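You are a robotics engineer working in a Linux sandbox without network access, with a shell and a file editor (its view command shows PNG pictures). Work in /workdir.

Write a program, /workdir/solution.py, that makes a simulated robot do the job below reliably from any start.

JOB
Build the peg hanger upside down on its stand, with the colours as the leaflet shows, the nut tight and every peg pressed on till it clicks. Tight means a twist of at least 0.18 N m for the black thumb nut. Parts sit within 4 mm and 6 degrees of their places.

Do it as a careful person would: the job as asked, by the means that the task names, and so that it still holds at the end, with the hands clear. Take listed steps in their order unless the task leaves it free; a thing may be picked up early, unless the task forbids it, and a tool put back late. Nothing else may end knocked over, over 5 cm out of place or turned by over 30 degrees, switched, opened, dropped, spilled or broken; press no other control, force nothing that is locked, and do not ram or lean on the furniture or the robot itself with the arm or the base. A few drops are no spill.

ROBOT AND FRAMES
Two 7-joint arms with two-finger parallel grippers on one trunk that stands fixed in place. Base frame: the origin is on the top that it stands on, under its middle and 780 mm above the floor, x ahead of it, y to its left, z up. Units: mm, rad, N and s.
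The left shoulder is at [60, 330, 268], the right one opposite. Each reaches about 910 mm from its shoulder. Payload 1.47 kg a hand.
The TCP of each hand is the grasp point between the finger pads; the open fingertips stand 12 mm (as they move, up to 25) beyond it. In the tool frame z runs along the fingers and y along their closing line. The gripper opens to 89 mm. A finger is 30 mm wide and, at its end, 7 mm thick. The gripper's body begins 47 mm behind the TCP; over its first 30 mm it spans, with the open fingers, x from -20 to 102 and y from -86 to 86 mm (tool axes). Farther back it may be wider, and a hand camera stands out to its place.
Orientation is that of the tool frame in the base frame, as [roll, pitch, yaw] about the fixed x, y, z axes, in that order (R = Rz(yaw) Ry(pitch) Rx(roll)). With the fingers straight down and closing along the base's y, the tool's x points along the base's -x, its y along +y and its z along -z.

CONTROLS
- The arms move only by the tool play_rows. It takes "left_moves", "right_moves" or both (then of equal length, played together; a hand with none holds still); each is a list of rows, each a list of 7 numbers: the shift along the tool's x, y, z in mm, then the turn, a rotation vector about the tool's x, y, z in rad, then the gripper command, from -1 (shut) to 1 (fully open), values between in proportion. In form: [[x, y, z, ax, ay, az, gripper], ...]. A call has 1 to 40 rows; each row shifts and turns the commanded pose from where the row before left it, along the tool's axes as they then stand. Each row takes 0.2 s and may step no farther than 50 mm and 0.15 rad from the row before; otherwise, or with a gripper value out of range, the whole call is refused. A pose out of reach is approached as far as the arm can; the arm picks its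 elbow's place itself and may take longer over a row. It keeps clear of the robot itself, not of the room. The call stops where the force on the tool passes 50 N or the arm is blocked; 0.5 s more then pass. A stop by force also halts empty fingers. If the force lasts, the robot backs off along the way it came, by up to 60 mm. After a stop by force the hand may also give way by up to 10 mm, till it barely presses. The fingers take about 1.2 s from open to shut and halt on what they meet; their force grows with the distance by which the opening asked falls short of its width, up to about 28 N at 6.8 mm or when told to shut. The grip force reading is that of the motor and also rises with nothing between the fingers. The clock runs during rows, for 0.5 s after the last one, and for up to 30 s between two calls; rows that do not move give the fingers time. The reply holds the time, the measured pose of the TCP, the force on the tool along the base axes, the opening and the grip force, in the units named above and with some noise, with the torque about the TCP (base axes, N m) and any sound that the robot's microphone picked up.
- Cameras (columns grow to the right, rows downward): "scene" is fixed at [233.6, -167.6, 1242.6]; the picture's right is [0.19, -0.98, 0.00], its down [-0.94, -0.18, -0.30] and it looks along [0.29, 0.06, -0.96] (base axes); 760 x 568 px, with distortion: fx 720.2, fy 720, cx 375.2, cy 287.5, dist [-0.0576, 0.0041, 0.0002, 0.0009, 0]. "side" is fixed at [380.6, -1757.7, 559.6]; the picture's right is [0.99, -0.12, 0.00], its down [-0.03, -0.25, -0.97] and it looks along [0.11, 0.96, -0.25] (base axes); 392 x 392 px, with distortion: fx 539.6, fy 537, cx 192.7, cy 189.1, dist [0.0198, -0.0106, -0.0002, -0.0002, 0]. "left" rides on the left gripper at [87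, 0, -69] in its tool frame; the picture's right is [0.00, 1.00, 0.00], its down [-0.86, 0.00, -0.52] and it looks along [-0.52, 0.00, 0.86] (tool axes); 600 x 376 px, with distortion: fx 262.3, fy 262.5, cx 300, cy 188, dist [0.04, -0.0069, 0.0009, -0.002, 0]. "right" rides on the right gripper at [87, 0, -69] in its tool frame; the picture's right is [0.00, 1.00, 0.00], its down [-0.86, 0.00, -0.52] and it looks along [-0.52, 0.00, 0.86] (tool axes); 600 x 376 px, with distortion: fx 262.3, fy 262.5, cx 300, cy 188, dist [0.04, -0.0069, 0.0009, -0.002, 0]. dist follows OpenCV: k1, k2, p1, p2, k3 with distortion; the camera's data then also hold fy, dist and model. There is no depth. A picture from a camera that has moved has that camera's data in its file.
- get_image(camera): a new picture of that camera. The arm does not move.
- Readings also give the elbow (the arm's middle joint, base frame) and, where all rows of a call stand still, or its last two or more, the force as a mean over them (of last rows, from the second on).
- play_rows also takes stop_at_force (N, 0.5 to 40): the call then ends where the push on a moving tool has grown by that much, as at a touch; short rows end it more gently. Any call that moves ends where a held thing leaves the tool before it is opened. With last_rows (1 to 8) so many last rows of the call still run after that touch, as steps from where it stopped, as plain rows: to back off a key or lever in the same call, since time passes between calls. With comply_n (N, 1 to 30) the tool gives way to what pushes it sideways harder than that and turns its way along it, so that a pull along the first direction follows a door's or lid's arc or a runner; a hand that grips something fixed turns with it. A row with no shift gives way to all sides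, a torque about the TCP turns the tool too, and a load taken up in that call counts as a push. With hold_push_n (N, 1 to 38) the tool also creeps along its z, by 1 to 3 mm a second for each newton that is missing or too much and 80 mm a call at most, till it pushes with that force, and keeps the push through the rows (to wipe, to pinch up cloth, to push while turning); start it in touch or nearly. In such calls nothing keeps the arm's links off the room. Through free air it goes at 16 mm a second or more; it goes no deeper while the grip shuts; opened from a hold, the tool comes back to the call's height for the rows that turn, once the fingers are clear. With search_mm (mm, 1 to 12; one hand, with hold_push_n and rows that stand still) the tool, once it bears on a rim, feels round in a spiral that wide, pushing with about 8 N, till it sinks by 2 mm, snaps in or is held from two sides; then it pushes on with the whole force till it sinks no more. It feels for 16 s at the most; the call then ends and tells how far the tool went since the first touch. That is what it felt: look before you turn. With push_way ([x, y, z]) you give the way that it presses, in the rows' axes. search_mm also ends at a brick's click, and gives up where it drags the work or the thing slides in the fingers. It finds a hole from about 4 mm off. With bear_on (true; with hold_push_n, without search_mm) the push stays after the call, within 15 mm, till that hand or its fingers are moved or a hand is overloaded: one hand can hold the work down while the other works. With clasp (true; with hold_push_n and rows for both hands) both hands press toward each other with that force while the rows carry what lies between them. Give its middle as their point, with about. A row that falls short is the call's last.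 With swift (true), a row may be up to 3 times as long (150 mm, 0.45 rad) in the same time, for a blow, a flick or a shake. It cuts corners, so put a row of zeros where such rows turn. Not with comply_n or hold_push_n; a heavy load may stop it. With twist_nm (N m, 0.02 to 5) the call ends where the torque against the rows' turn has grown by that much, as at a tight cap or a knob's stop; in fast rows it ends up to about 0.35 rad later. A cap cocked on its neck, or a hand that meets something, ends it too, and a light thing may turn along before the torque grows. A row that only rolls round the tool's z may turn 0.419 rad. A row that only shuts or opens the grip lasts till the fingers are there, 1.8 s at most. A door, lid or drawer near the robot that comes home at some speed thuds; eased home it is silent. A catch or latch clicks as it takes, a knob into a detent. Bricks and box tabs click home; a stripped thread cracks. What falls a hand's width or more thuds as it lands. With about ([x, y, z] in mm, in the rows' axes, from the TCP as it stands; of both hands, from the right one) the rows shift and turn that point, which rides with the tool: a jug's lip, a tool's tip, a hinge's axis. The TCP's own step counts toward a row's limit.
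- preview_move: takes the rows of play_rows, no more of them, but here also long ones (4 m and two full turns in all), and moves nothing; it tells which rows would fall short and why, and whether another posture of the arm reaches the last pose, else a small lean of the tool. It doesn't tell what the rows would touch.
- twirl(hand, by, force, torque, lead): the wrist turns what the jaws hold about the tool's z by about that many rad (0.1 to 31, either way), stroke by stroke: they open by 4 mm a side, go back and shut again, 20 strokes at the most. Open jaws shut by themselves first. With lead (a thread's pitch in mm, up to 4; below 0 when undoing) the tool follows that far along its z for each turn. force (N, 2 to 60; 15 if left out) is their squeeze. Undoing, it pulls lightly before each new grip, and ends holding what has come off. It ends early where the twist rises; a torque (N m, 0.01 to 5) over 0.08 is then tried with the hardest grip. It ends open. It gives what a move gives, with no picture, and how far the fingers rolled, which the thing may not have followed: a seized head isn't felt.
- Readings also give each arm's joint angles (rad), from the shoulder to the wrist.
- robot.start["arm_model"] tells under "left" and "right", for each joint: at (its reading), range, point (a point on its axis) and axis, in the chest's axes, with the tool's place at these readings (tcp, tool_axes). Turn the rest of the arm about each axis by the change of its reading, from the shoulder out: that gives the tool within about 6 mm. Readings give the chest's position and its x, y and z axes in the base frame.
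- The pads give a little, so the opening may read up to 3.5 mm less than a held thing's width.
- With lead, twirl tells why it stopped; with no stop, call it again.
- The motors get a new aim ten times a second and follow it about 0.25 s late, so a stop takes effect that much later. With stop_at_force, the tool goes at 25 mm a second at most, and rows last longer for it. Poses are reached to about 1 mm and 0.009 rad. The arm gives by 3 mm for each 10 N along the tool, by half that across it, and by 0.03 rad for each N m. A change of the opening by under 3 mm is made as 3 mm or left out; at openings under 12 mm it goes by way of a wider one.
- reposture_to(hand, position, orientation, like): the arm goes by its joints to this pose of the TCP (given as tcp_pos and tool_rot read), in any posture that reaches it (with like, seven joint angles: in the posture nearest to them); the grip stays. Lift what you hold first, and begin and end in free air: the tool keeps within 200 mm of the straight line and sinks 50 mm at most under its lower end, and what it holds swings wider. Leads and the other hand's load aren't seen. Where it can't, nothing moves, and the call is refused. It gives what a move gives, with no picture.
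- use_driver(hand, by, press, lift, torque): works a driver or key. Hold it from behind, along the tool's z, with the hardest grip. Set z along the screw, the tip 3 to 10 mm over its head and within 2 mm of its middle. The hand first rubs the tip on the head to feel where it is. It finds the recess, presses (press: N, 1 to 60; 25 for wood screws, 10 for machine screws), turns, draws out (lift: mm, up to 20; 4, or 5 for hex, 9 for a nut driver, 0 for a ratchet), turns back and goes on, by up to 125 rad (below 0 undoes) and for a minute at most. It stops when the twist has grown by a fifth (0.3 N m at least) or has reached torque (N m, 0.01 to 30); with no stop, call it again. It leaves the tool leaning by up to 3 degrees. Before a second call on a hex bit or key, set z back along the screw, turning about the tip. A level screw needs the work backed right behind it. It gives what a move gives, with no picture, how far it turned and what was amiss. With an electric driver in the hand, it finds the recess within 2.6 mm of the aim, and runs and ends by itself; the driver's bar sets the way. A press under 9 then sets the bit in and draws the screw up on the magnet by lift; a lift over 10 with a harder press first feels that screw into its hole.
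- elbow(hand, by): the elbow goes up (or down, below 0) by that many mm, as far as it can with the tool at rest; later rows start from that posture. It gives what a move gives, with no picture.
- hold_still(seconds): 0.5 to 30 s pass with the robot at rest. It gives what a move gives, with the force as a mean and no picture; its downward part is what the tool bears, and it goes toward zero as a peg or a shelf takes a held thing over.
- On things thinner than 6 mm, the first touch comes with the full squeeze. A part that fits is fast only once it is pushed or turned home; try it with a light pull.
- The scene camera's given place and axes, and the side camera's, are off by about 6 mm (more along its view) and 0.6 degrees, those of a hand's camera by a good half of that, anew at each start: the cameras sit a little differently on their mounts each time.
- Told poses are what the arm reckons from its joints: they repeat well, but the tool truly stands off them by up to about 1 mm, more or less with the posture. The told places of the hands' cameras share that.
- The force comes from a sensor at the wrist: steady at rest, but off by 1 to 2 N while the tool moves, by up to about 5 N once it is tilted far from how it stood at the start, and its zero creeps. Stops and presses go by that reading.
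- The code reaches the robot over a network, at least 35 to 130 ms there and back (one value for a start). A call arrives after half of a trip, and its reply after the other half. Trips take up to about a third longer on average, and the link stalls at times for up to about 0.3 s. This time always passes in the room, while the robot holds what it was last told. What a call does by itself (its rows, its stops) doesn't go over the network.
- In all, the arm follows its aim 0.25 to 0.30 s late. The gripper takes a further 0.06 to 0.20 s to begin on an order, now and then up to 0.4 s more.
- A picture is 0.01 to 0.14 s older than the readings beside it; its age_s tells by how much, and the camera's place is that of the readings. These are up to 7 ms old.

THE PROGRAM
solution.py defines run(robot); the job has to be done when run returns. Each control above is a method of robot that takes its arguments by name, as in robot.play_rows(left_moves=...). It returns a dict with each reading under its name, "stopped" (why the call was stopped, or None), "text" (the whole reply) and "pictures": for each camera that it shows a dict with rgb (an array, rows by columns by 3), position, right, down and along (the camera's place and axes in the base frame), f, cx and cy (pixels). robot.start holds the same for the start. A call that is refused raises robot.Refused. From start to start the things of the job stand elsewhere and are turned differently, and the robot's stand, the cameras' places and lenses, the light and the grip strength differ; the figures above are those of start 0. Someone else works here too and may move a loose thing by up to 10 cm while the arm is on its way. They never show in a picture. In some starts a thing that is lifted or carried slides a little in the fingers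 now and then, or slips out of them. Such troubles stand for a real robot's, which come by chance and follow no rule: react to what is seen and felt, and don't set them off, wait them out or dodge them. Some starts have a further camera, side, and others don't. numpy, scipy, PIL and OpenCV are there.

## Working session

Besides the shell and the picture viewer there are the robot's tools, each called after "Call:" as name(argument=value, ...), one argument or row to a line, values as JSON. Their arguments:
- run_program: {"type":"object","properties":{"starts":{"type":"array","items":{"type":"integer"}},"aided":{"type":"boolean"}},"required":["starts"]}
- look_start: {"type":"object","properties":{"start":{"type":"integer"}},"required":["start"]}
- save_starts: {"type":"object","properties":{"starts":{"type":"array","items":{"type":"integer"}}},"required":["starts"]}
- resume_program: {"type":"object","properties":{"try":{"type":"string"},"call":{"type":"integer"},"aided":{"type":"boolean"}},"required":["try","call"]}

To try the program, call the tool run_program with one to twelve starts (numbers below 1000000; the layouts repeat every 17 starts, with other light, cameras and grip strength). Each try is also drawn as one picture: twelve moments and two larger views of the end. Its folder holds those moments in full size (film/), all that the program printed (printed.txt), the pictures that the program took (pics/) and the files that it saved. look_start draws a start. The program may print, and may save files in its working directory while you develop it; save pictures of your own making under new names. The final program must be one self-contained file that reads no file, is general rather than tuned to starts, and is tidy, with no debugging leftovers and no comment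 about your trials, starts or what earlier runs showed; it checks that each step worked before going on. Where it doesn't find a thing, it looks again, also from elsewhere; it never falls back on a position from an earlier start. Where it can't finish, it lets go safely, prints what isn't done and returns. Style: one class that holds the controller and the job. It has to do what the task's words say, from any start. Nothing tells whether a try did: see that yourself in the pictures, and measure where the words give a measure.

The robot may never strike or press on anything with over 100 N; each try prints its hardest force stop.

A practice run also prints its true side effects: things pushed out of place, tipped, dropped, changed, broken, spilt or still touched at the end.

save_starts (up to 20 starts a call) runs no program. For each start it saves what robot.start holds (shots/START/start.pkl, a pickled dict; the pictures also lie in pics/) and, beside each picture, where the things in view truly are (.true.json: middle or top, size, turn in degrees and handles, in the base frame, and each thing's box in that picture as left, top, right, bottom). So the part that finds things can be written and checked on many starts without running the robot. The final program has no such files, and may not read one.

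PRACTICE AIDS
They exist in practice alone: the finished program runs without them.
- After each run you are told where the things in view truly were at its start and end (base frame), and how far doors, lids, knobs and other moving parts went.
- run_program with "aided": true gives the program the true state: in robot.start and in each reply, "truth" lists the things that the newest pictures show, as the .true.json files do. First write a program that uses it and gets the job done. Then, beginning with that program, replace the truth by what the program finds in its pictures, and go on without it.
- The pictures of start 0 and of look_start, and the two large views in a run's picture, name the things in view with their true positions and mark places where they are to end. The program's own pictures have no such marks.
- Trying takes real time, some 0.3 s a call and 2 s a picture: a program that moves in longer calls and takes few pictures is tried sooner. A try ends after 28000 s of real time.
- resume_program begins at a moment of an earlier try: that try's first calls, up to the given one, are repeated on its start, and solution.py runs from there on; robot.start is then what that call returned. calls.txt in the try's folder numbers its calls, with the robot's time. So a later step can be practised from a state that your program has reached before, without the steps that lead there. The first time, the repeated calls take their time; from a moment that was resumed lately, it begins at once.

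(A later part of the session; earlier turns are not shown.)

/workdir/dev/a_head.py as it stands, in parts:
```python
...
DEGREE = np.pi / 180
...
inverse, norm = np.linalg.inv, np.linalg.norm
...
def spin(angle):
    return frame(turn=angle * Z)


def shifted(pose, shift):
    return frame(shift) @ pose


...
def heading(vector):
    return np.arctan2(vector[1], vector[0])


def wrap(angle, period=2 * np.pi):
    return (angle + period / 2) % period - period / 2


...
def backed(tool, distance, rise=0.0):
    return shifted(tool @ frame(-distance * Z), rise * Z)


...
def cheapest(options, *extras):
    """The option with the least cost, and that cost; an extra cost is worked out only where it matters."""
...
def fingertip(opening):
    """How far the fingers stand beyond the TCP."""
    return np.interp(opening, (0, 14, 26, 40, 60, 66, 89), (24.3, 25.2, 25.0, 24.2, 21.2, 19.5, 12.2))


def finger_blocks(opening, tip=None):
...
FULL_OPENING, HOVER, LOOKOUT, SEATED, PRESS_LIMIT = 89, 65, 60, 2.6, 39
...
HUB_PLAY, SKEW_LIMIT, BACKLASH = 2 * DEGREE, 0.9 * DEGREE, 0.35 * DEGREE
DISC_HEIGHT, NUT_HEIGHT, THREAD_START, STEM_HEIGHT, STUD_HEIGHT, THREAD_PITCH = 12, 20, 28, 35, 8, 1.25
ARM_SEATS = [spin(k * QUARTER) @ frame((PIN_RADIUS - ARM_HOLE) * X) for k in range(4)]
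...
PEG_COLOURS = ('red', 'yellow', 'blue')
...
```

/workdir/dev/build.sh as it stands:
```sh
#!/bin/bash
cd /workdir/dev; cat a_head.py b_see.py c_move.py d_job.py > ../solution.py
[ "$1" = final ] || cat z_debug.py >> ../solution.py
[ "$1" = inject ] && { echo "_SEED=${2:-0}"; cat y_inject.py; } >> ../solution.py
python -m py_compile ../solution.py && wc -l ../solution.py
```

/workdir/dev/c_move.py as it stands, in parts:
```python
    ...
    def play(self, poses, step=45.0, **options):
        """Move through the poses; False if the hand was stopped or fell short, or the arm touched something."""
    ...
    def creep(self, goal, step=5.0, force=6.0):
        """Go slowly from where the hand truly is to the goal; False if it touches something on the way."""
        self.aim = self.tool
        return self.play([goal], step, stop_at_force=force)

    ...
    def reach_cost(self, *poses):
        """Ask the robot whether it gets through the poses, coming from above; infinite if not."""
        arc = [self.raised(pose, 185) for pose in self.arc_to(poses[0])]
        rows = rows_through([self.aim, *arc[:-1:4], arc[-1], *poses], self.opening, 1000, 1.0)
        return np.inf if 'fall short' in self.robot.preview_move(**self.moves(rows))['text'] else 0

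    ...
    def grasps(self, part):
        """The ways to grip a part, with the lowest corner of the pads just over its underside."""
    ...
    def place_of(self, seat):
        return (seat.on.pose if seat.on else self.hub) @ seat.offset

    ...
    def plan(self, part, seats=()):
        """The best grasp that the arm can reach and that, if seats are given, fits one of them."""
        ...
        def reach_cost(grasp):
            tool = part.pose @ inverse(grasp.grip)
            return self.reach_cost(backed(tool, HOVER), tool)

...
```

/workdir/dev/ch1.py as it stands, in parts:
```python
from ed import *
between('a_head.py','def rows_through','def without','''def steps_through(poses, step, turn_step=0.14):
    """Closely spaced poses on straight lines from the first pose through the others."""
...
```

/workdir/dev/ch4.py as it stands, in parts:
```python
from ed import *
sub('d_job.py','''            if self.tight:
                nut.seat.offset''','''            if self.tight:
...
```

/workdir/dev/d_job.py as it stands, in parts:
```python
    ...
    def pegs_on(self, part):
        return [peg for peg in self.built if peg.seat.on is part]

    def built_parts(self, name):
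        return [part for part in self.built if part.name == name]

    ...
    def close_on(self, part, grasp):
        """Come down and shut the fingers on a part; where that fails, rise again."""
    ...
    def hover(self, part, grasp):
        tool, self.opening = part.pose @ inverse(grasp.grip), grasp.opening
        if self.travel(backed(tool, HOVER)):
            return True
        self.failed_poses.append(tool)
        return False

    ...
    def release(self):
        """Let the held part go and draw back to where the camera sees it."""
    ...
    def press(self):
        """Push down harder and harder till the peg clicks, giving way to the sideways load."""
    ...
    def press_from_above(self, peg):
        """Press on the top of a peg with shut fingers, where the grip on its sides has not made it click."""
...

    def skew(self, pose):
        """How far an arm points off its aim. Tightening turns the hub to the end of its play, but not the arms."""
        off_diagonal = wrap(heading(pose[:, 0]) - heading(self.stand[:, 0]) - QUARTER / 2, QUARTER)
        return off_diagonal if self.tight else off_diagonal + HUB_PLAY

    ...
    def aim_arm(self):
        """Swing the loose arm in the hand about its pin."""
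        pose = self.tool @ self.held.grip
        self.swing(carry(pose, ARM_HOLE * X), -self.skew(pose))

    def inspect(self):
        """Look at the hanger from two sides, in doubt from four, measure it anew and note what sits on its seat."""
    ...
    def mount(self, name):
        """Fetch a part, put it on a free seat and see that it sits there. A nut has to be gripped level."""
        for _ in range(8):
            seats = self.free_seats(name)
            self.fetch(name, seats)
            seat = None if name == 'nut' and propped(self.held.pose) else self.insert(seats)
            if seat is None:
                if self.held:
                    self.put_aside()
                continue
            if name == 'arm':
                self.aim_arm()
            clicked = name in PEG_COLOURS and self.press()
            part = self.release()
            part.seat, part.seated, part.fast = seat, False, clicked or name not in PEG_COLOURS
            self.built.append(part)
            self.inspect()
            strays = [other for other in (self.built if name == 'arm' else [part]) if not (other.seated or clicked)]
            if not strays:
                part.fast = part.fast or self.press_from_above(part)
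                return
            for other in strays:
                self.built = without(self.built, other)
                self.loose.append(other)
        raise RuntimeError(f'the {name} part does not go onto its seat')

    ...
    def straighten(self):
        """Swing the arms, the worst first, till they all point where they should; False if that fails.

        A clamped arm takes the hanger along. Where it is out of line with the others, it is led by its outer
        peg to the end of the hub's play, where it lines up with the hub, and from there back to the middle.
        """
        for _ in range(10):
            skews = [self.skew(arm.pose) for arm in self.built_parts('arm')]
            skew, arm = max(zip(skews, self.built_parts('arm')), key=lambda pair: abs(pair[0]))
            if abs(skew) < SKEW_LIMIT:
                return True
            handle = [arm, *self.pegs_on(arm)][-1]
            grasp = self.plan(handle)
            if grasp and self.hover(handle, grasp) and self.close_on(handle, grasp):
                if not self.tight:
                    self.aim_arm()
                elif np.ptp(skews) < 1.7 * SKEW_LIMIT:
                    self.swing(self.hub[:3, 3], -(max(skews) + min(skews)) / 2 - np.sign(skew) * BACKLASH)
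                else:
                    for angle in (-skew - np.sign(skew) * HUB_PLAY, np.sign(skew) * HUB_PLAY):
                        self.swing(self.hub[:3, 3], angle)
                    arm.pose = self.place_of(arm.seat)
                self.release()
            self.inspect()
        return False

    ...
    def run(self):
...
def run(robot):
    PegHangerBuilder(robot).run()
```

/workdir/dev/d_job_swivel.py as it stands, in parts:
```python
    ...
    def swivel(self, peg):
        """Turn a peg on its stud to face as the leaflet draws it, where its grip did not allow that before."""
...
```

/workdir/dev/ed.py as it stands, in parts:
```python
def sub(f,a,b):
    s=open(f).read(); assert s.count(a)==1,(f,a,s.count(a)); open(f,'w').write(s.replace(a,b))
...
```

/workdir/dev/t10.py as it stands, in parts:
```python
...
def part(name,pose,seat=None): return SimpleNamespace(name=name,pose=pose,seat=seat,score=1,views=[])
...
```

```bash
cd /workdir; cp solution.py dev/solution_v11_final.py; for d in runs/040_start1000 runs/042_start1023 runs/042_start1012 runs/042_start1022; do echo "== $d"; cat $d/printed.txt | head; grep -n -v "^ *#\|= sits\|measure_hanger\|= travel\|preview\|skews\|inspect" $d/trace.txt | awk '/> mount (blue|yellow|red)/{p=1} p' | grep -E "> mount|< insert|< pick|= plan|put_aside|> hunt|= release|< press|slide_out" | cut -c1-170; done | head -220
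```

```text
== runs/040_start1000
The blue part slipped out of the fingers.
The blue part slipped out of the fingers.
The peg hanger is built.
calls 654 pics 128 time 1606.9 cpu 73
481:> mount red call 267
488:   = plan redP(676.6 215.5 8.7 y53.9 t0.0)s0.86 -> grasp(c0 o26 T(-0.0 -0.0 60.1 y180.0 p-0 r0))  pic 60 0.0s
500:  < pick -> True  pic 62 0.2s
513: < insert -> seatP(491.1 -38.2 124.2 y43.2 t0.0)  pic 63 0.1s
520: < press -> True  pic 63 0.0s
524: = release -> redP(491.2 -38.3 124.2 y43.2 t0.1)s0.86  pic 63 0.0s
541:> mount yellow call 297
544:   = plan yellowP(640.5 81.7 8.3 y45.9 t0.0)s0.98 -> grasp(c0 o26 T(-0.0 0.0 60.1 y180.0 p-0 r0))  pic 65 0.0s
556:  < pick -> True  pic 67 0.2s
571: < insert -> seatP(493.5 36.2 101.1 y88.1 t0.0)  pic 68 0.2s
578: < press -> True  pic 68 0.0s
582: = release -> yellowP(493.8 36.7 100.8 y88.0 t0.3)s0.98  pic 68 0.0s
600:> mount yellow call 327
603:   = plan yellowP(690.3 31.8 8.8 y41.9 t0.0)s1.03 -> grasp(c10 o26 T(-4.8 -0.0 59.2 y-0.0 p20 r-0))  pic 70 0.0s
615:  < pick -> True  pic 72 0.2s
629: < insert -> seatP(416.1 -36.7 101.0 y-0.8 t0.0)  pic 73 0.2s
636: < press -> True  pic 73 0.0s
640: = release -> yellowP(416.1 -37.7 101.0 y-1.0 t0.3)s1.03  pic 73 0.0s
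659:> mount yellow call 357
662:   = plan yellowP(732.4 73.7 8.8 y42.4 t0.0)s0.95 -> grasp(c14 o26 T(-6.6 -0.0 58.4 y0.0 p28 r0))  pic 75 0.0s
674:  < pick -> True  pic 77 0.2s
687: < insert -> seatP(490.3 -112.7 101.0 y-90.3 t0.0)  pic 78 0.2s
694: < press -> True  pic 78 0.0s
698: = release -> yellowP(490.4 -112.8 101.6 y-90.4 t0.2)s0.95  pic 78 0.0s
718:> mount yellow call 386
721:   = plan yellowP(775.5 116.2 8.8 y42.7 t0.0)s0.97 -> grasp(c14 o26 T(-6.6 -0.0 58.4 y-0.0 p28 r0))  pic 80 0.1s
733:  < pick -> True  pic 82 0.2s
746: < insert -> seatP(565.3 -37.4 101.1 y0.1 t0.0)  pic 83 0.2s
754: < press -> True  pic 83 0.0s
758: = release -> yellowP(565.4 -37.9 101.0 y0.2 t0.1)s0.97  pic 83 0.0s
779:> mount blue call 416
782:   = plan blueP(634.0 173.3 8.8 y47.7 t0.0)s0.96 -> grasp(c0 o26 T(-0.0 0.0 60.1 y180.0 p-0 r-0))  pic 85 0.0s
794:  < pick -> True  pic 87 0.2s
809: < insert -> seatP(495.7 94.9 101.2 y88.1 t0.0)  pic 88 0.2s
815: < press -> True  pic 88 0.0s
819: = release -> blueP(498.4 94.5 100.7 y88.0 t0.5)s0.96  pic 88 0.0s
841:> mount blue call 445
844:   = plan blueP(683.2 123.4 8.7 y47.4 t0.0)s0.98 -> grasp(c0 o26 T(-0.0 0.0 60.1 y-180.0 p-0 r0))  pic 90 0.0s
856:  < pick -> True  pic 92 0.2s
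861: < insert -> None  pic 92 0.1s
863:  > hunt blue T(658.2 100.5 290.0 y-122.7 p-1 r3) call 456
872:   = plan blueP(591.5 131.1 8.7 y43.1 t0.0)s1.01 -> grasp(c0 o26 T(0.0 -0.0 60.1 y0.0 p-0 r0))  pic 94 0.0s
884:  < pick -> True  pic 96 0.2s
898: < insert -> seatP(358.4 -36.7 101.1 y-0.3 t0.0)  pic 97 0.2s
904: < press -> True  pic 97 0.0s
908: = release -> blueP(358.7 -37.4 101.4 y-0.6 t0.3)s1.01  pic 97 0.0s
931:> mount blue call 489
934:   = plan blueP(725.5 165.5 8.6 y44.3 t0.0)s1.04 -> grasp(c5 o26 T(-2.4 -0.0 59.9 y0.0 p10 r0))  pic 99 0.0s
946:  < pick -> True  pic 101 0.1s
951: < insert -> None  pic 101 0.1s
953:  > hunt blue T(627.4 -19.3 255.3 y-22.5 p10 r0) call 500
964:   = plan blueP(653.8 14.5 8.7 y71.3 t0.0)s0.84 -> grasp(c5 o26 T(2.4 0.0 59.9 y-180.0 p10 r0))  pic 103 0.0s
976:  < pick -> True  pic 105 0.2s
983: < insert -> None  pic 106 0.1s
984: > put_aside call 519
998:  = release -> blueP(418.0 -237.9 8.6 y89.5 t0.4)s0.84  pic 107 0.0s
999: < put_aside -> None  pic 107 0.6s
1006:   = plan blueP(418.0 -237.9 8.6 y89.5 t0.4)s0.84 -> grasp(c0 o26 T(-0.1 0.0 60.1 y180.0 p-0 r0))  pic 107 0.0s
1018:  < pick -> True  pic 109 0.2s
1031: < insert -> seatP(491.0 -170.1 101.0 y-90.0 t0.0)  pic 110 0.2s
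1038: < press -> True  pic 110 0.0s
1042: = release -> blueP(491.2 -169.1 101.1 y-90.3 t0.2)s0.84  pic 110 0.0s
1067:> mount blue call 561
1074:   = plan blueP(714.2 119.7 16.1 y15.4 t90.0)s0.98 -> None  pic 112 0.3s
1075:   = plan blueP(714.2 119.7 16.1 y15.4 t90.0)s0.98 -> grasp(c227 o74 P(-20.5 1.9 30.0 y124.0 t90.0))  pic 112 0.1s
1087:  < pick -> True  pic 114 0.6s
1090: < insert -> None  pic 114 0.0s
1091: > put_aside call 572
1105:  = release -> blueP(418.9 -207.1 17.9 y-114.6 t89.7)s0.98  pic 115 0.0s
1106: < put_aside -> None  pic 115 1.1s
1113:   = plan blueP(418.9 -207.1 17.9 y-114.6 t89.7)s0.98 -> grasp(c22 o26 T(-22.7 0.0 50.9 y180.0 p-44 r-0))  pic 115 0.1s
1126:  < pick -> True  pic 117 0.4s
1140: < insert -> seatP(622.9 -40.9 101.1 y90.1 t0.0)  pic 118 0.2s
1148: < press -> True  pic 118 0.0s
1152: = release -> blueP(622.6 -40.2 100.8 y89.8 t0.1)s0.98  pic 118 0.0s
1198: = plan blueP(500.4 94.2 100.7 y85.3 t0.0)s0.96 -> grasp(c0 o26 T(0.0 -0.0 60.1 y0.0 p-0 r-0))  pic 122 0.0s
1212: = release -> blueP(490.5 94.5 100.6 y89.9 t0.2)s0.96  pic 122 0.0s
1237: = plan blueP(493.0 -173.3 101.1 y-89.3 t0.0)s0.84 -> grasp(c0 o26 T(-0.0 0.0 60.1 y180.0 p-0 r-0))  pic 124 0.0s
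1251: = release -> blueP(489.3 -173.4 101.1 y-91.0 t0.2)s0.84  pic 124 0.0s
== runs/042_start1023
The yellow part slipped out of the fingers.
The yellow part slipped out of the fingers.
The peg hanger is built.
calls 612 pics 117 time 1455.5 cpu 50
460:> mount red call 261
467:   = plan redP(676.5 214.3 8.4 y51.7 t0.0)s0.96 -> grasp(c0 o26 T(-0.0 0.0 60.1 y-180.0 p-0 r0))  pic 58 0.0s
479:  < pick -> True  pic 60 0.2s
492: < insert -> seatP(491.8 -37.9 123.8 y42.3 t0.0)  pic 61 0.1s
500: < press -> True  pic 61 0.0s
504: = release -> redP(491.8 -37.6 123.6 y42.2 t0.2)s0.96  pic 61 0.0s
521:> mount yellow call 292
524:   = plan yellowP(640.5 81.4 7.9 y47.7 t0.0)s0.97 -> grasp(c0 o26 T(-0.0 -0.0 60.1 y180.0 p-0 r0))  pic 63 0.0s
536:  < pick -> True  pic 65 0.2s
549: < insert -> seatP(495.2 36.9 100.7 y86.8 t0.0)  pic 66 0.1s
557: < press -> True  pic 66 0.0s
561: = release -> yellowP(495.5 36.8 100.3 y87.2 t0.1)s0.97  pic 66 0.0s
579:> mount yellow call 322
582:   = plan yellowP(690.0 31.3 8.2 y42.6 t0.0)s1.02 -> grasp(c10 o26 T(-4.8 0.0 59.2 y-0.0 p20 r0))  pic 68 0.0s
594:  < pick -> True  pic 70 0.1s
610: < insert -> seatP(416.9 -35.1 100.6 y-1.9 t0.0)  pic 71 0.2s
615: < press -> True  pic 71 0.0s
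619: = release -> yellowP(415.1 -40.3 102.2 y-2.2 t0.4)s1.02  pic 71 0.0s
638:> mount yellow call 351
641:   = plan yellowP(732.3 73.0 8.3 y43.6 t0.0)s0.95 -> grasp(c14 o26 T(-6.6 0.0 58.4 y-0.0 p28 r-0))  pic 73 0.0s
653:  < pick -> True  pic 75 0.1s
666: < insert -> seatP(491.3 -113.8 100.7 y-90.4 t0.0)  pic 76 0.2s
676: < press -> True  pic 76 0.0s
680: = release -> yellowP(491.3 -113.4 100.2 y-90.7 t0.1)s0.95  pic 76 0.0s
700:> mount yellow call 383
703:   = plan yellowP(775.1 115.4 8.2 y44.2 t0.0)s0.96 -> grasp(c14 o26 T(-6.6 -0.0 58.4 y-0.0 p28 r0))  pic 78 0.0s
715:  < pick -> True  pic 80 0.2s
720: < insert -> None  pic 80 0.0s
722:  > hunt yellow T(624.0 2.6 186.8 y17.7 p28 r0) call 394
731:   = plan yellowP(686.3 40.2 15.8 y58.4 t90.0)s1.04 -> None  pic 82 0.3s
732:   = plan yellowP(686.3 40.2 15.8 y58.4 t90.0)s1.04 -> grasp(c120 o26 P(-19.6 0.0 46.0 y0.0 t90.0))  pic 82 0.1s
744:  < pick -> True  pic 84 0.6s
747: < insert -> None  pic 84 0.0s
748: > put_aside call 408
752: < put_aside -> None  pic 84 0.8s
754:  > hunt yellow T(360.6 -189.3 141.4 y-18.2 p0 r0) call 410
768:   = plan yellowP(404.4 -203.8 15.9 y75.6 t90.0)s0.90 -> grasp(c22 o26 T(-22.7 0.0 50.8 y-180.0 p-44 r-0))  pic 86 0.1s
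784:  < pick -> True  pic 88 0.3s
798: < insert -> seatP(565.7 -39.4 100.6 y89.1 t0.0)  pic 89 0.2s
806: < press -> True  pic 89 0.0s
810: = release -> yellowP(565.3 -39.1 100.0 y89.0 t0.4)s0.90  pic 89 0.0s
831:> mount blue call 449
838:   = plan blueP(634.0 172.5 8.3 y48.2 t0.0)s0.98 -> grasp(c0 o26 T(-0.0 -0.0 60.1 y-180.0 p-0 r-0))  pic 91 0.0s
850:  < pick -> True  pic 93 0.2s
863: < insert -> seatP(497.4 94.6 100.7 y87.2 t0.0)  pic 94 0.1s
870: < press -> True  pic 94 0.0s
874: = release -> blueP(497.2 94.7 102.3 y87.3 t0.2)s0.98  pic 94 0.0s
896:> mount blue call 479
899:   = plan blueP(682.8 122.5 8.3 y46.0 t0.0)s1.00 -> grasp(c0 o26 T(-0.0 -0.0 60.1 y180.0 p-0 r-0))  pic 96 0.0s
911:  < pick -> True  pic 98 0.2s
927: < insert -> seatP(358.3 -34.8 100.8 y178.8 t0.0)  pic 99 0.2s
934: < press -> True  pic 99 0.0s
938: = release -> blueP(356.6 -33.9 100.4 y178.8 t2.1)s1.00  pic 99 0.0s
961:> mount blue call 510
964:   = plan blueP(591.4 130.7 8.2 y47.9 t0.0)s0.99 -> grasp(c5 o26 T(2.4 -0.0 59.9 y-180.0 p10 r0))  pic 101 0.0s
976:  < pick -> True  pic 103 0.2s
990: < insert -> seatP(484.2 -171.9 100.7 y86.8 t0.0)  pic 104 0.2s
998: < press -> True  pic 104 0.0s
1002: = release -> blueP(484.4 -171.8 100.8 y86.8 t0.3)s0.99  pic 104 0.0s
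1026:> mount blue call 541
1029:   = plan blueP(725.7 165.1 8.2 y44.0 t0.0)s1.06 -> grasp(c5 o26 T(-2.4 0.0 59.9 y-0.0 p10 r-0))  pic 106 0.0s
1041:  < pick -> True  pic 108 0.1s
1056: < insert -> seatP(623.4 -46.0 100.7 y-3.4 t0.0)  pic 109 0.2s
1062: < press -> True  pic 109 0.0s
1066: = release -> blueP(626.6 -45.0 100.1 y-3.6 t0.4)s1.06  pic 109 0.0s
1092: = plan blueP(624.3 -44.3 100.8 y-3.6 t0.0)s1.06 -> grasp(c5 o26 T(-2.4 -0.0 59.9 y0.0 p10 r0))  pic 111 0.0s
1106: = release -> blueP(624.5 -38.4 101.0 y-0.9 t0.1)s1.06  pic 111 0.0s
1130: = plan blueP(497.1 94.8 100.7 y87.4 t0.0)s0.98 -> grasp(c0 o26 T(-0.0 0.0 60.1 y-180.0 p-0 r-0))  pic 113 0.0s
1144: = release -> blueP(491.7 95.1 100.7 y89.5 t0.4)s0.98  pic 113 0.0s
1168: = plan blueP(489.0 -170.5 100.8 y88.8 t0.0)s0.99 -> grasp(c5 o26 T(2.4 0.0 59.9 y-180.0 p10 r0))  pic 115 0.0s
1180: = release -> blueP(490.1 -170.9 100.9 y89.7 t0.1)s0.99  pic 115 0.0s
== runs/042_start1012
The blue part slipped out of the fingers.
The peg hanger is built.
calls 597 pics 114 time 1371.2 cpu 43
455:> mount red call 253
462:   = plan redP(675.5 215.0 8.3 y51.8 t0.0)s0.97 -> grasp(c0 o26 T(-0.0 0.0 60.1 y180.0 p-0 r-0))  pic 57 0.0s
474:  < pick -> True  pic 59 0.2s
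487: < insert -> seatP(489.7 -38.2 123.7 y41.8 t0.0)  pic 60 0.1s
494: < press -> True  pic 60 0.0s
498: = release -> redP(489.7 -38.1 123.6 y41.7 t0.0)s0.97  pic 60 0.0s
515:> mount yellow call 283
518:   = plan yellowP(639.2 81.5 8.0 y49.0 t0.0)s0.99 -> grasp(c0 o26 T(-0.0 0.0 60.1 y-180.0 p-0 r-0))  pic 62 0.0s
530:  < pick -> True  pic 64 0.1s
543: < insert -> seatP(493.6 36.9 100.5 y86.7 t0.0)  pic 65 0.1s
549: < press -> True  pic 65 0.0s
553: = release -> yellowP(493.8 37.0 100.3 y86.9 t0.1)s0.99  pic 65 0.0s
571:> mount yellow call 311
574:   = plan yellowP(688.9 32.0 8.1 y43.3 t0.0)s0.98 -> grasp(c10 o26 T(-4.8 -0.0 59.2 y0.0 p20 r-0))  pic 67 0.0s
586:  < pick -> True  pic 69 0.1s
600: < insert -> seatP(414.8 -35.2 100.5 y-2.3 t0.0)  pic 70 0.2s
608: < press -> True  pic 70 0.0s
612: = release -> yellowP(415.3 -35.1 100.9 y-2.4 t0.1)s0.98  pic 70 0.0s
631:> mount yellow call 342
634:   = plan yellowP(731.1 73.7 8.1 y44.1 t0.0)s0.91 -> grasp(c14 o26 T(-6.6 0.0 58.4 y-0.0 p28 r-0))  pic 72 0.0s
646:  < pick -> True  pic 74 0.1s
659: < insert -> seatP(486.4 -112.6 100.5 y-92.7 t0.0)  pic 75 0.2s
667: < press -> True  pic 75 0.0s
671: = release -> yellowP(486.5 -112.0 100.8 y-92.5 t0.1)s0.91  pic 75 0.0s
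691:> mount yellow call 372
694:   = plan yellowP(774.2 116.2 8.2 y44.2 t0.0)s0.98 -> grasp(c14 o26 T(-6.6 -0.0 58.4 y-0.0 p28 r0))  pic 77 0.0s
706:  < pick -> True  pic 79 0.1s
719: < insert -> seatP(564.3 -41.6 100.6 y-2.8 t0.0)  pic 80 0.1s
727: < press -> True  pic 80 0.0s
731: = release -> yellowP(564.6 -41.7 100.5 y-2.9 t0.1)s0.98  pic 80 0.0s
752:> mount blue call 402
755:   = plan blueP(632.9 173.2 8.1 y48.3 t0.0)s0.97 -> grasp(c0 o26 T(-0.0 0.0 60.1 y-180.0 p-0 r-0))  pic 82 0.0s
767:  < pick -> True  pic 84 0.2s
780: < insert -> seatP(498.1 94.9 100.7 y86.4 t0.0)  pic 85 0.1s
788: < press -> True  pic 85 0.0s
792: = release -> blueP(498.5 95.0 100.3 y86.2 t0.1)s0.97  pic 85 0.0s
814:> mount blue call 432
817:   = plan blueP(681.9 123.3 8.3 y45.2 t0.0)s1.04 -> grasp(c0 o26 T(-0.0 0.0 60.1 y180.0 p-0 r-0))  pic 87 0.0s
829:  < pick -> True  pic 89 0.2s
834: < insert -> None  pic 89 0.1s
836:  > hunt blue T(674.0 115.2 290.0 y-130.6 p-2 r5) call 443
845:   = plan blueP(591.3 131.0 8.3 y41.2 t0.0)s0.99 -> grasp(c0 o26 T(0.0 0.0 60.1 y-0.0 p-0 r0))  pic 91 0.0s
857:  < pick -> True  pic 93 0.1s
871: < insert -> seatP(357.3 -31.9 100.6 y-2.6 t0.0)  pic 94 0.2s
879: < press -> True  pic 94 0.0s
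883: = release -> blueP(357.8 -31.8 100.9 y-2.9 t0.1)s0.99  pic 94 0.0s
906:> mount blue call 478
909:   = plan blueP(725.3 165.5 8.3 y42.8 t0.0)s1.06 -> grasp(c5 o26 T(-2.4 -0.0 59.9 y0.0 p10 r-0))  pic 96 0.0s
921:  < pick -> True  pic 98 0.1s
935: < insert -> seatP(484.2 -170.5 100.6 y-92.7 t0.0)  pic 99 0.2s
945: < press -> True  pic 99 0.0s
949: = release -> blueP(484.6 -170.2 100.1 y-92.7 t0.2)s1.06  pic 99 0.0s
973:> mount blue call 511
976:   = plan blueP(702.7 108.7 18.6 y-104.1 t88.3)s0.90 -> None  pic 101 0.3s
977:   = plan blueP(702.7 108.7 18.6 y-104.1 t88.3)s0.90 -> grasp(c155 o19 P(-28.0 -0.0 49.6 y-180.0 t71.7))  pic 101 0.1s
983:  < pick -> False  pic 102 0.8s
```

```bash
cd /workdir/dev; diff d_job_v11.py d_job_swivel.py; cat y_inject.py; cat ed.py; cat sm.py
```

```text
257a258,276
>     def swivel(self, peg):
>         """Turn a peg on its stud to face as the leaflet draws it, where its grip did not allow that before."""
>         obstacles, twist = self.obstacles(but=peg), -wrap(heading(peg.seat.offset[:, 0]), np.pi)
> 
>         def way(grasp):
>             return [peg.pose @ spin(angle) @ inverse(grasp.grip) for angle in np.linspace(0, twist, 13)]
> 
>         def strain(grasp):
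>             fingers = finger_blocks(grasp.opening, fingertip(grasp.width))
>             return max(self.strain(tool, fingers, obstacles) for tool in way(grasp)[::3])
> 
>         grasp, _ = cheapest(list(self.grasps(peg)), strain,
>                             lambda grasp: self.reach_cost(backed(way(grasp)[0], HOVER), *way(grasp)[::3]))
>         if grasp and self.hover(peg, grasp) and self.close_on(peg, grasp):
>             if self.play(way(peg), 2, stop_at_force=15, twist_nm=0.3):
>                 peg.seat.offset = peg.seat.offset @ spin(twist)
>             self.release()
>             self.inspect()
> 
307a327,328
>                 if seat.cost and part.fast:
>                     self.swivel(part)


# ---- development only: drops on purpose ----
_P={'arm':0.03,'disc':0.15,'nut':0.15,'red':0.4,'yellow':0.3,'blue':0.3}; _rng=[]; _doom={}
_close_on=PegHangerBuilder.close_on
def _co(s,part,grasp):
    if not _rng: _rng.append(np.random.default_rng(int(abs(sum(s.robot.start['left_tcp_pos'])*10))+_SEED))
    ok=_close_on(s,part,grasp); _doom.clear()
    if ok and not any(part is p for p in s.built) and _rng[0].random()<_P[part.name]/(1+2*getattr(s,'drops',0)/3):
        _doom['at']=['step_out','cross','cross'][_rng[0].integers(3)]
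    return ok
PegHangerBuilder.close_on=_co
_play=PegHangerBuilder.play
def _pl(s,poses,step=45.0,**o):
    caller=sys._getframe(1).f_code.co_name
    if s.held and _doom.get('at')==caller and step>5:
        _doom.clear(); s.drops=getattr(s,'drops',0)+1
        if caller=='step_out': poses=[shifted(s.aim,(poses[0]-s.aim)[:3,3]*_rng[0].uniform(0.2,1))]
        else: poses=poses[:1+int(len(poses)*_rng[0].uniform(0,0.9))]
        _play(s,poses,step)
        rows=rows_through([s.aim,shifted(s.aim,_rng[0].normal(0,8,3)*(1,1,0))],s.held.width+10,3)
        s.call('play_rows',**s.moves(rows)); s.aim=s.tool
        s.play([backed(s.aim,0,30)]); s.set_opening(0); s.aim=s.tool
        _out('DROP',s.held.name,caller,_f(s.tool)); return False
    return _play(s,poses,step,**o)
PegHangerBuilder.play=_pl
def sub(f,a,b):
    s=open(f).read(); assert s.count(a)==1,(f,a,s.count(a)); open(f,'w').write(s.replace(a,b))
def between(f,a,b,new):
    s=open(f).read(); i=s.index(a); j=s.index(b,i) if b else len(s); open(f,'w').write(s[:i]+new+s[j:])
"""sm.py RUN...: a compact account of each try"""
import sys,glob,re,os
for run in sys.argv[1:]:
  for d in glob.glob('/workdir/runs/%s'%run) or sorted(glob.glob('/workdir/runs/%s*'%run)):
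    o=[];print('==',d.split('/')[-1],open(d+'/printed.txt').read().strip().replace('\n',' / ')[-400:]);st=False;sk=''
    for l in open(d+'/trace.txt'):
        l=l.strip()
        m=re.match(r'> (mount|tighten|put_aside|hunt|straighten|press_from_above|slide_out)\S* ?(\w*).*call (\d+)',l)
        if m:
            if m[1] in('mount','tighten','straighten'): o.append('| %s@%s:'%(m[2] if m[1]=='mount' else m[1][:8],m[3]))
            else: o.append(m[1].upper()+'@'+m[3])
            if m[1]=='straighten': st=True;o.append(sk)
        elif l.startswith('< straighten'): st=False;o.append(l.split()[3][0]+tr)
        elif l.startswith('skews'):
            sk=re.sub(r'\s+',' ',re.search(r'\[.*?\] stray \S+ hub \[.*?\]',l)[0]).replace('stray ','').replace(' hub ','');tr=' true'+' '.join(re.findall(r', (-?\d+)\)',l))+' h'+l.split()[-1]
            if st: o.append(sk)
        elif l.startswith('= plan '):
            m=re.search(r'grasp\(c(\d+) o(\d+) .* p(\S+) r',l)
            m=m or re.search(r'grasp\(c(\d+) o(\d+) .* (t\d+)',l)
            if not m or int(m[1])>25: o.append('g(c%s,p%s)'%(m[1],m[3]) if m else 'NG')
        elif l.startswith('DROP'): o.append('DROP:'+l.split()[2])
        elif l.startswith('> park'): o.append('~')
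        elif l.startswith('> ease'): o.append('EASE')
        elif l.startswith('offset'): o.append(re.search(r'at stand \[.*?\]',l)[0])
        elif l.startswith('< pick -> False'): o.append('PICKFAIL')
        elif l.startswith('= lower'): o.append('L%.0f'%float(l.split('-> ')[1].split()[0]))
        elif l.startswith('= feel_in'): o.append('f%.0f'%float(l.split('-> ')[1].split()[0]))
        elif l.startswith('= sits') and '-> False' in l:
            w='NOTSIT:'+re.match(r'= sits ([a-z]+)',l)[1]; o.append(w)
        elif l.startswith('= travel') and 'False' in l: o.append('TRAVELFAIL')
        elif re.match('= measure_(hub|built)',l) and '-> False' in l: o.append('no'+l.split()[1][8:])
        elif l.startswith('= measure_grip'):
            o+=['UNKNOWN']*('-> False' in l);m=re.search(r'-> \w+ (\S+) n(\d+) (\S+) n(\d+) slid (\[.*?\]).* d(\[.*?\])',l)
            if m:
                dd=[float(x) for x in m[6][1:-1].split()]; took=float(m[3])>float(m[1])+.15 and int(m[4])>int(m[2])+12
                if took or max(map(abs,dd))>2.5: o.append('%s(%s/%s d%s)'%('SLID' if took else 'off',m[1],m[3],dd))
        elif 'heard' in l:
            m=re.search(r'F \[\S+ \S+ (\S+)\]',l); o.append(l.split('heard: ')[1].split(' | ')[0]+'%.0f'%float(m[1]))
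        elif l.startswith('< press -> False'): o.append('NOCLICK')
        elif l.startswith('= bears_twist'): o.append('twist'+l.split()[3])
        if 'leant' in l or ('out of reach' in l and ' elbow ' not in l): o.append('BAD[%s %s]'%(l.split()[0],l[-60:]))
        if l.startswith('#') and 'stopped' in l and 'touch' not in l and 'torque' not in l and 'sank' not in l and 'snap' not in l: o.append('STOP[%s %s]'%(l.split()[0],l.split('stopped')[-1].split('):')[-1][:45]))
    print(' '.join(o))
```

```bash
cd /workdir/dev; python - <<'E'
from ed import *
f='d_job.py'
sub(f,'''    def skew(self, pose):
''','''    def swivel(self, peg):
        """Grip a peg anew that stands loose on its stud, turn it as the leaflet draws it and press it on."""
        obstacles, twist = self.obstacles(but=peg), -wrap(heading((inverse(peg.seat.on.pose) @ peg.pose)[:, 0]), np.pi)

        def way(grasp):
            return [peg.pose @ spin(angle) @ inverse(grasp.grip) for angle in np.linspace(0, twist, 13)]

        def strain(grasp):
            fingers = finger_blocks(grasp.opening, fingertip(grasp.width))
            return max(self.strain(tool, fingers, obstacles) for tool in way(grasp)[::3])

        grasp, _ = cheapest(list(self.grasps(peg)), strain,
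                            lambda grasp: self.reach_cost(backed(way(grasp)[0], HOVER), *way(grasp)[::3]))
        if grasp and self.hover(peg, grasp) and self.close_on(peg, grasp):
            self.play(way(grasp), 2, stop_at_force=10)
            self.aim = self.tool
            peg.fast = self.press()
            self.release()
            peg.seat.offset = peg.seat.offset @ spin(heading((inverse(self.place_of(peg.seat)) @ peg.pose)[:, 0]))
            self.inspect()

    def skew(self, pose):
''')
sub(f,"clicked = name in PEG_COLOURS and self.press()","clicked = name in PEG_COLOURS and (self.clicked if seat.cost else self.press())")
sub(f,'''                part.fast = part.fast or self.press_from_above(part)
''','''                if seat.cost and not part.fast:
                    self.swivel(part)
                part.fast = part.fast or self.press_from_above(part)
''')
sub(f,'''            if abs(skew) < SKEW_LIMIT:
                return True
            handle = [arm, *self.pegs_on(arm)][-1]
            grasp = self.plan(handle)
            if grasp and self.hover(handle, grasp) and self.close_on(handle, grasp):
                if not self.tight:
                    self.aim_arm()
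''','''            aimed, drift = abs(skew) < SKEW_LIMIT, (self.hub - self.stand)[:3, 3] * (1, 1, 0)
            if aimed and (norm(drift) < DRIFT_LIMIT or not self.tight):
                return True
            bearer = self.built_parts('nut')[0] if aimed else arm
            handle = [bearer, *self.pegs_on(bearer)][-1]
            grasp = self.plan(handle)
            if grasp and self.hover(handle, grasp) and self.close_on(handle, grasp):
                if not self.tight:
                    self.aim_arm()
                elif aimed:
                    self.creep(shifted(self.tool, -drift), 0.5, 10)
''')
sub(f,'''        peg to the end of the hub's play, where it lines up with the hub, and from there back to the middle.
''','''        peg to the end of the hub's play, where it lines up with the hub, and from there back to the middle.
        A hanger that has drifted aside in the stand is led back by its middle peg.
''')
sub('a_head.py','''DISC_HEIGHT, NUT_HEIGHT, THREAD_START''','''# How far the finished hanger may lie off the middle of the stand.
DRIFT_LIMIT = 1.7
DISC_HEIGHT, NUT_HEIGHT, THREAD_START''')
E
cat > p_swivel2.py <<'E'
def probe(b):
    g=b.free_seats;turns=iter([90,90,45,90,135,90,90,45,90,90,90,90,90]*3)
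    def free(name):
        t=next(turns);S=g(name)
        for s in S:
            a=round(heading(s.offset[:,0])/DEGREE)%180
            s.cost=1 if a==t else 200
        return S
    b.free_seats=free
    global _snap, DRIFT_LIMIT
    _snap=lambda s:None
    DRIFT_LIMIT=0.8
    b.run()
E
for r in 042_start1023 040_start1000 042_start1013 040_start1009; do python sm.py $r | tr '|' '\n' | grep -E "red|yellow|blue|straight" | cut -c1-110 | tr '\n' '|'; echo; done
```

```text
== 042_start1023 The yellow part slipped out of the fingers. / The yellow part slipped out of the fingers. / T| straight@228: [-0.4 0.1 0.1 -0.3] -[-1. -0.5] T true h[] | red@261: ~ L1 snap22 | yellow@292: L1 snap23 | yellow@322: L3 f1 snap16 | yellow@351: L1 snap29 | yellow@383: STOP[#394  the held thing left the tool; the commanded ] TRAVELFAIL HUNT@394 NG g(c120,pt90) PUT_| blue@449: ~ L2 snap18 | blue@479: L6 f5 snap21 | blue@510: L1 snap19 | blue@541: L5 f5 snap20 | straight@570: [-2.2 -0.1 -0.7 -2.9] -[ 0.3 -1. ] [-2.3 -0.2 -0.8 0.2] -[ 0.9 -0.2] [-0.1 -0.3 -0.9 0.1] -[0.5|
== 040_start1000 The blue part slipped out of the fingers. / The blue part slipped out of the fingers. / The p| straight@220: [3.3 0.4 0.1 0.5] -[0.3 0. ] [-0.2 0.3 0.1 0.6] -[ 0.2 -0.2] T true h[] | red@267: ~ L1 snap18 | yellow@297: L7 f6 snap20 | yellow@327: L1 snap19 | yellow@357: L1 snap17 | yellow@386: L1 snap19 | blue@416: L6 f6 snap23 | blue@445: thud-0 STOP[#456  the held thing left the tool; the commanded ] TRAVELFAIL HUNT@456 L1 snap14 | blue@489: thud-0 STOP[#500  the held thing left the tool; the commanded ] TRAVELFAIL HUNT@500 UNKNOWN PUT_ASI| blue@561: ~ NG g(c227,pt90) PUT_ASIDE@572 L2 ~ L1 snap22 NOTSIT:blue | straight@620: [-4.4 -0.5 0.4 -0.7] -[-0.2 0. ] [-0.3 0.9 1.5 0.5] -[-0.9 0.1] NOTSIT:blue [-0.4 0.8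 0.1 0.5] |
 straight@212: [1.5 1.5 0. 1.7] -[ 0.1 -0.5] [ 1.6 1.5 0. -0.5] -[ 0.3 -0.7] [-0.4 1.5 -0. -0.6] -[ 0.3 -0.7] | red@286: ~ L1 snap23 | yellow@317: L1 snap30 | yellow@348: L1 snap27 | yellow@380: L5 f5 snap23 | yellow@410: L5 f5 snap13 | blue@438: L1 snap24 | blue@468: L1 snap20 | blue@498: L1 snap22 | blue@530: L1 snap18 | straight@560: [-3.3 -0.8 1.1 -1.1] -[-0.3 -0.3] [ 0.1 -0.1 1.7 -0.5] -[-1.3 0.4] [ 0.2 -0. -0.1 -0.4] -[-1.7 |
 straight@231: [ 2.7 3.8 1.3 -0.8] -[-0.4 -0.7] [ 2.8 -0.1 1.3 -0.8] -[-0.4 -0.7] [ 0.4 -0.1 1.3 -0.7] -[-0.2 | red@300: ~ L1 snap18 | yellow@330: L1 snap23 | yellow@360: L2 snap23 | yellow@391: L2 snap29 | yellow@423: L2 snap16 | blue@452: L1 snap24 | blue@482: L1 snap21 | blue@512: L0 snap16 | blue@542: L2 snap17 | straight@572: [-0.5 -1. 0.4 -1.4] -[-1.9 -1.1] [-0.4 -0.9 0.5 0.3] -[-1.2 -0.7] T true h[] ~|
```

```bash
cd /workdir/dev; python mk.py 038_start332 301 p_swivel2.py
```

```text
1845 ../solution.py
snapshots [54, 81, 107, 132, 158, 182, 207, 221, 254, 286, 505, 535]
resume at call 318
```

```bash
cd /workdir/dev; python mk.py 038_start332 286 p_swivel2.py
```

```text
1845 ../solution.py
snapshots [54, 81, 107, 132, 158, 182, 207, 221, 254, 286, 505, 535]
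resume at call 301
```

Call:
resume_program(
  try="038_start332",
  call=301,
  aided=true,
)

```text
start 332: the program ran to its end; ended at 1877 s after 519 calls; force stops 0; side effects: none; picture: runs/045_start332/film.png
truly, at the start (base frame, mm): grey hanger arm middle [410.0, -307.0, 19.0], turned 88.0 degrees; grey hanger arm middle [403.0, -131.0, 19.0], turned -63.0 degrees; grey hanger arm middle [247.0, -303.0, 19.0], turned -62.0 degrees; grey hanger arm middle [546.0, -200.0, 19.0], turned -156.0 degrees; green clamp disc middle [327.0, -204.0, 13.0], turned -30.0 degrees; black thumb nut middle [265.0, -245.0, 16.0], turned -135.0 degrees; yellow swivel peg middle [689.0, 32.0, 39.0], turned 45.0 degrees; yellow swivel peg middle [732.0, 74.0, 39.0], turned 44.0 degrees; yellow swivel peg middle [774.0, 117.0, 39.0], turned 45.0 degrees; yellow swivel peg middle [640.0, 82.0, 39.0], turned 45.0 degrees; blue swivel peg middle [682.0, 124.0, 39.0], turned 45.0 degrees; blue swivel peg middle [725.0, 166.0, 39.0], turned 44.0 degrees; blue swivel peg middle [590.0, 132.0, 39.0], turned 45.0 degrees; blue swivel peg middle [633.0, 174.0, 39.0], turned 45.0 degrees; red swivel peg middle [676.0, 216.0, 39.0], turned 45.0 degrees; leaflet middle [334.0, 101.0, 138.0], turned 48.0 degrees
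truly, at the end (base frame, mm): grey hanger arm middle [411.0, -38.0, 99.0], turned 180.0 degrees; grey hanger arm middle [490.0, -118.0, 99.0], turned -91.0 degrees; grey hanger arm middle [571.0, -39.0, 99.0], turned -1.0 degrees; grey hanger arm middle [490.0, 41.0, 99.0], turned 90.0 degrees; green clamp disc middle [491.0, -38.0, 105.0], turned -150.0 degrees; black thumb nut middle [490.0, -38.0, 115.0], turned 6.0 degrees; yellow swivel peg middle [416.0, -38.0, 131.0], turned -1.0 degrees; yellow swivel peg middle [566.0, -38.0, 131.0], turned 180.0 degrees; yellow swivel peg middle [490.0, -113.0, 131.0], turned -91.0 degrees; yellow swivel peg middle [490.0, 36.0, 131.0], turned -90.0 degrees; blue swivel peg middle [358.0, -38.0, 131.0], turned 180.0 degrees; blue swivel peg middle [624.0, -39.0, 131.0], turned 2.0 degrees; blue swivel peg middle [489.0, -171.0, 131.0], turned 89.0 degrees; blue swivel peg middle [489.0, 94.0, 131.0], turned -89.0 degrees; red swivel peg middle [490.0, -38.0, 154.0], turned 44.0 degrees; spray head middle [418.0, 593.0, 111.0], turned -73.0 degrees
Not done: arms not lined up.
calls 771 pics 76 time 1877.4 cpu 21
```

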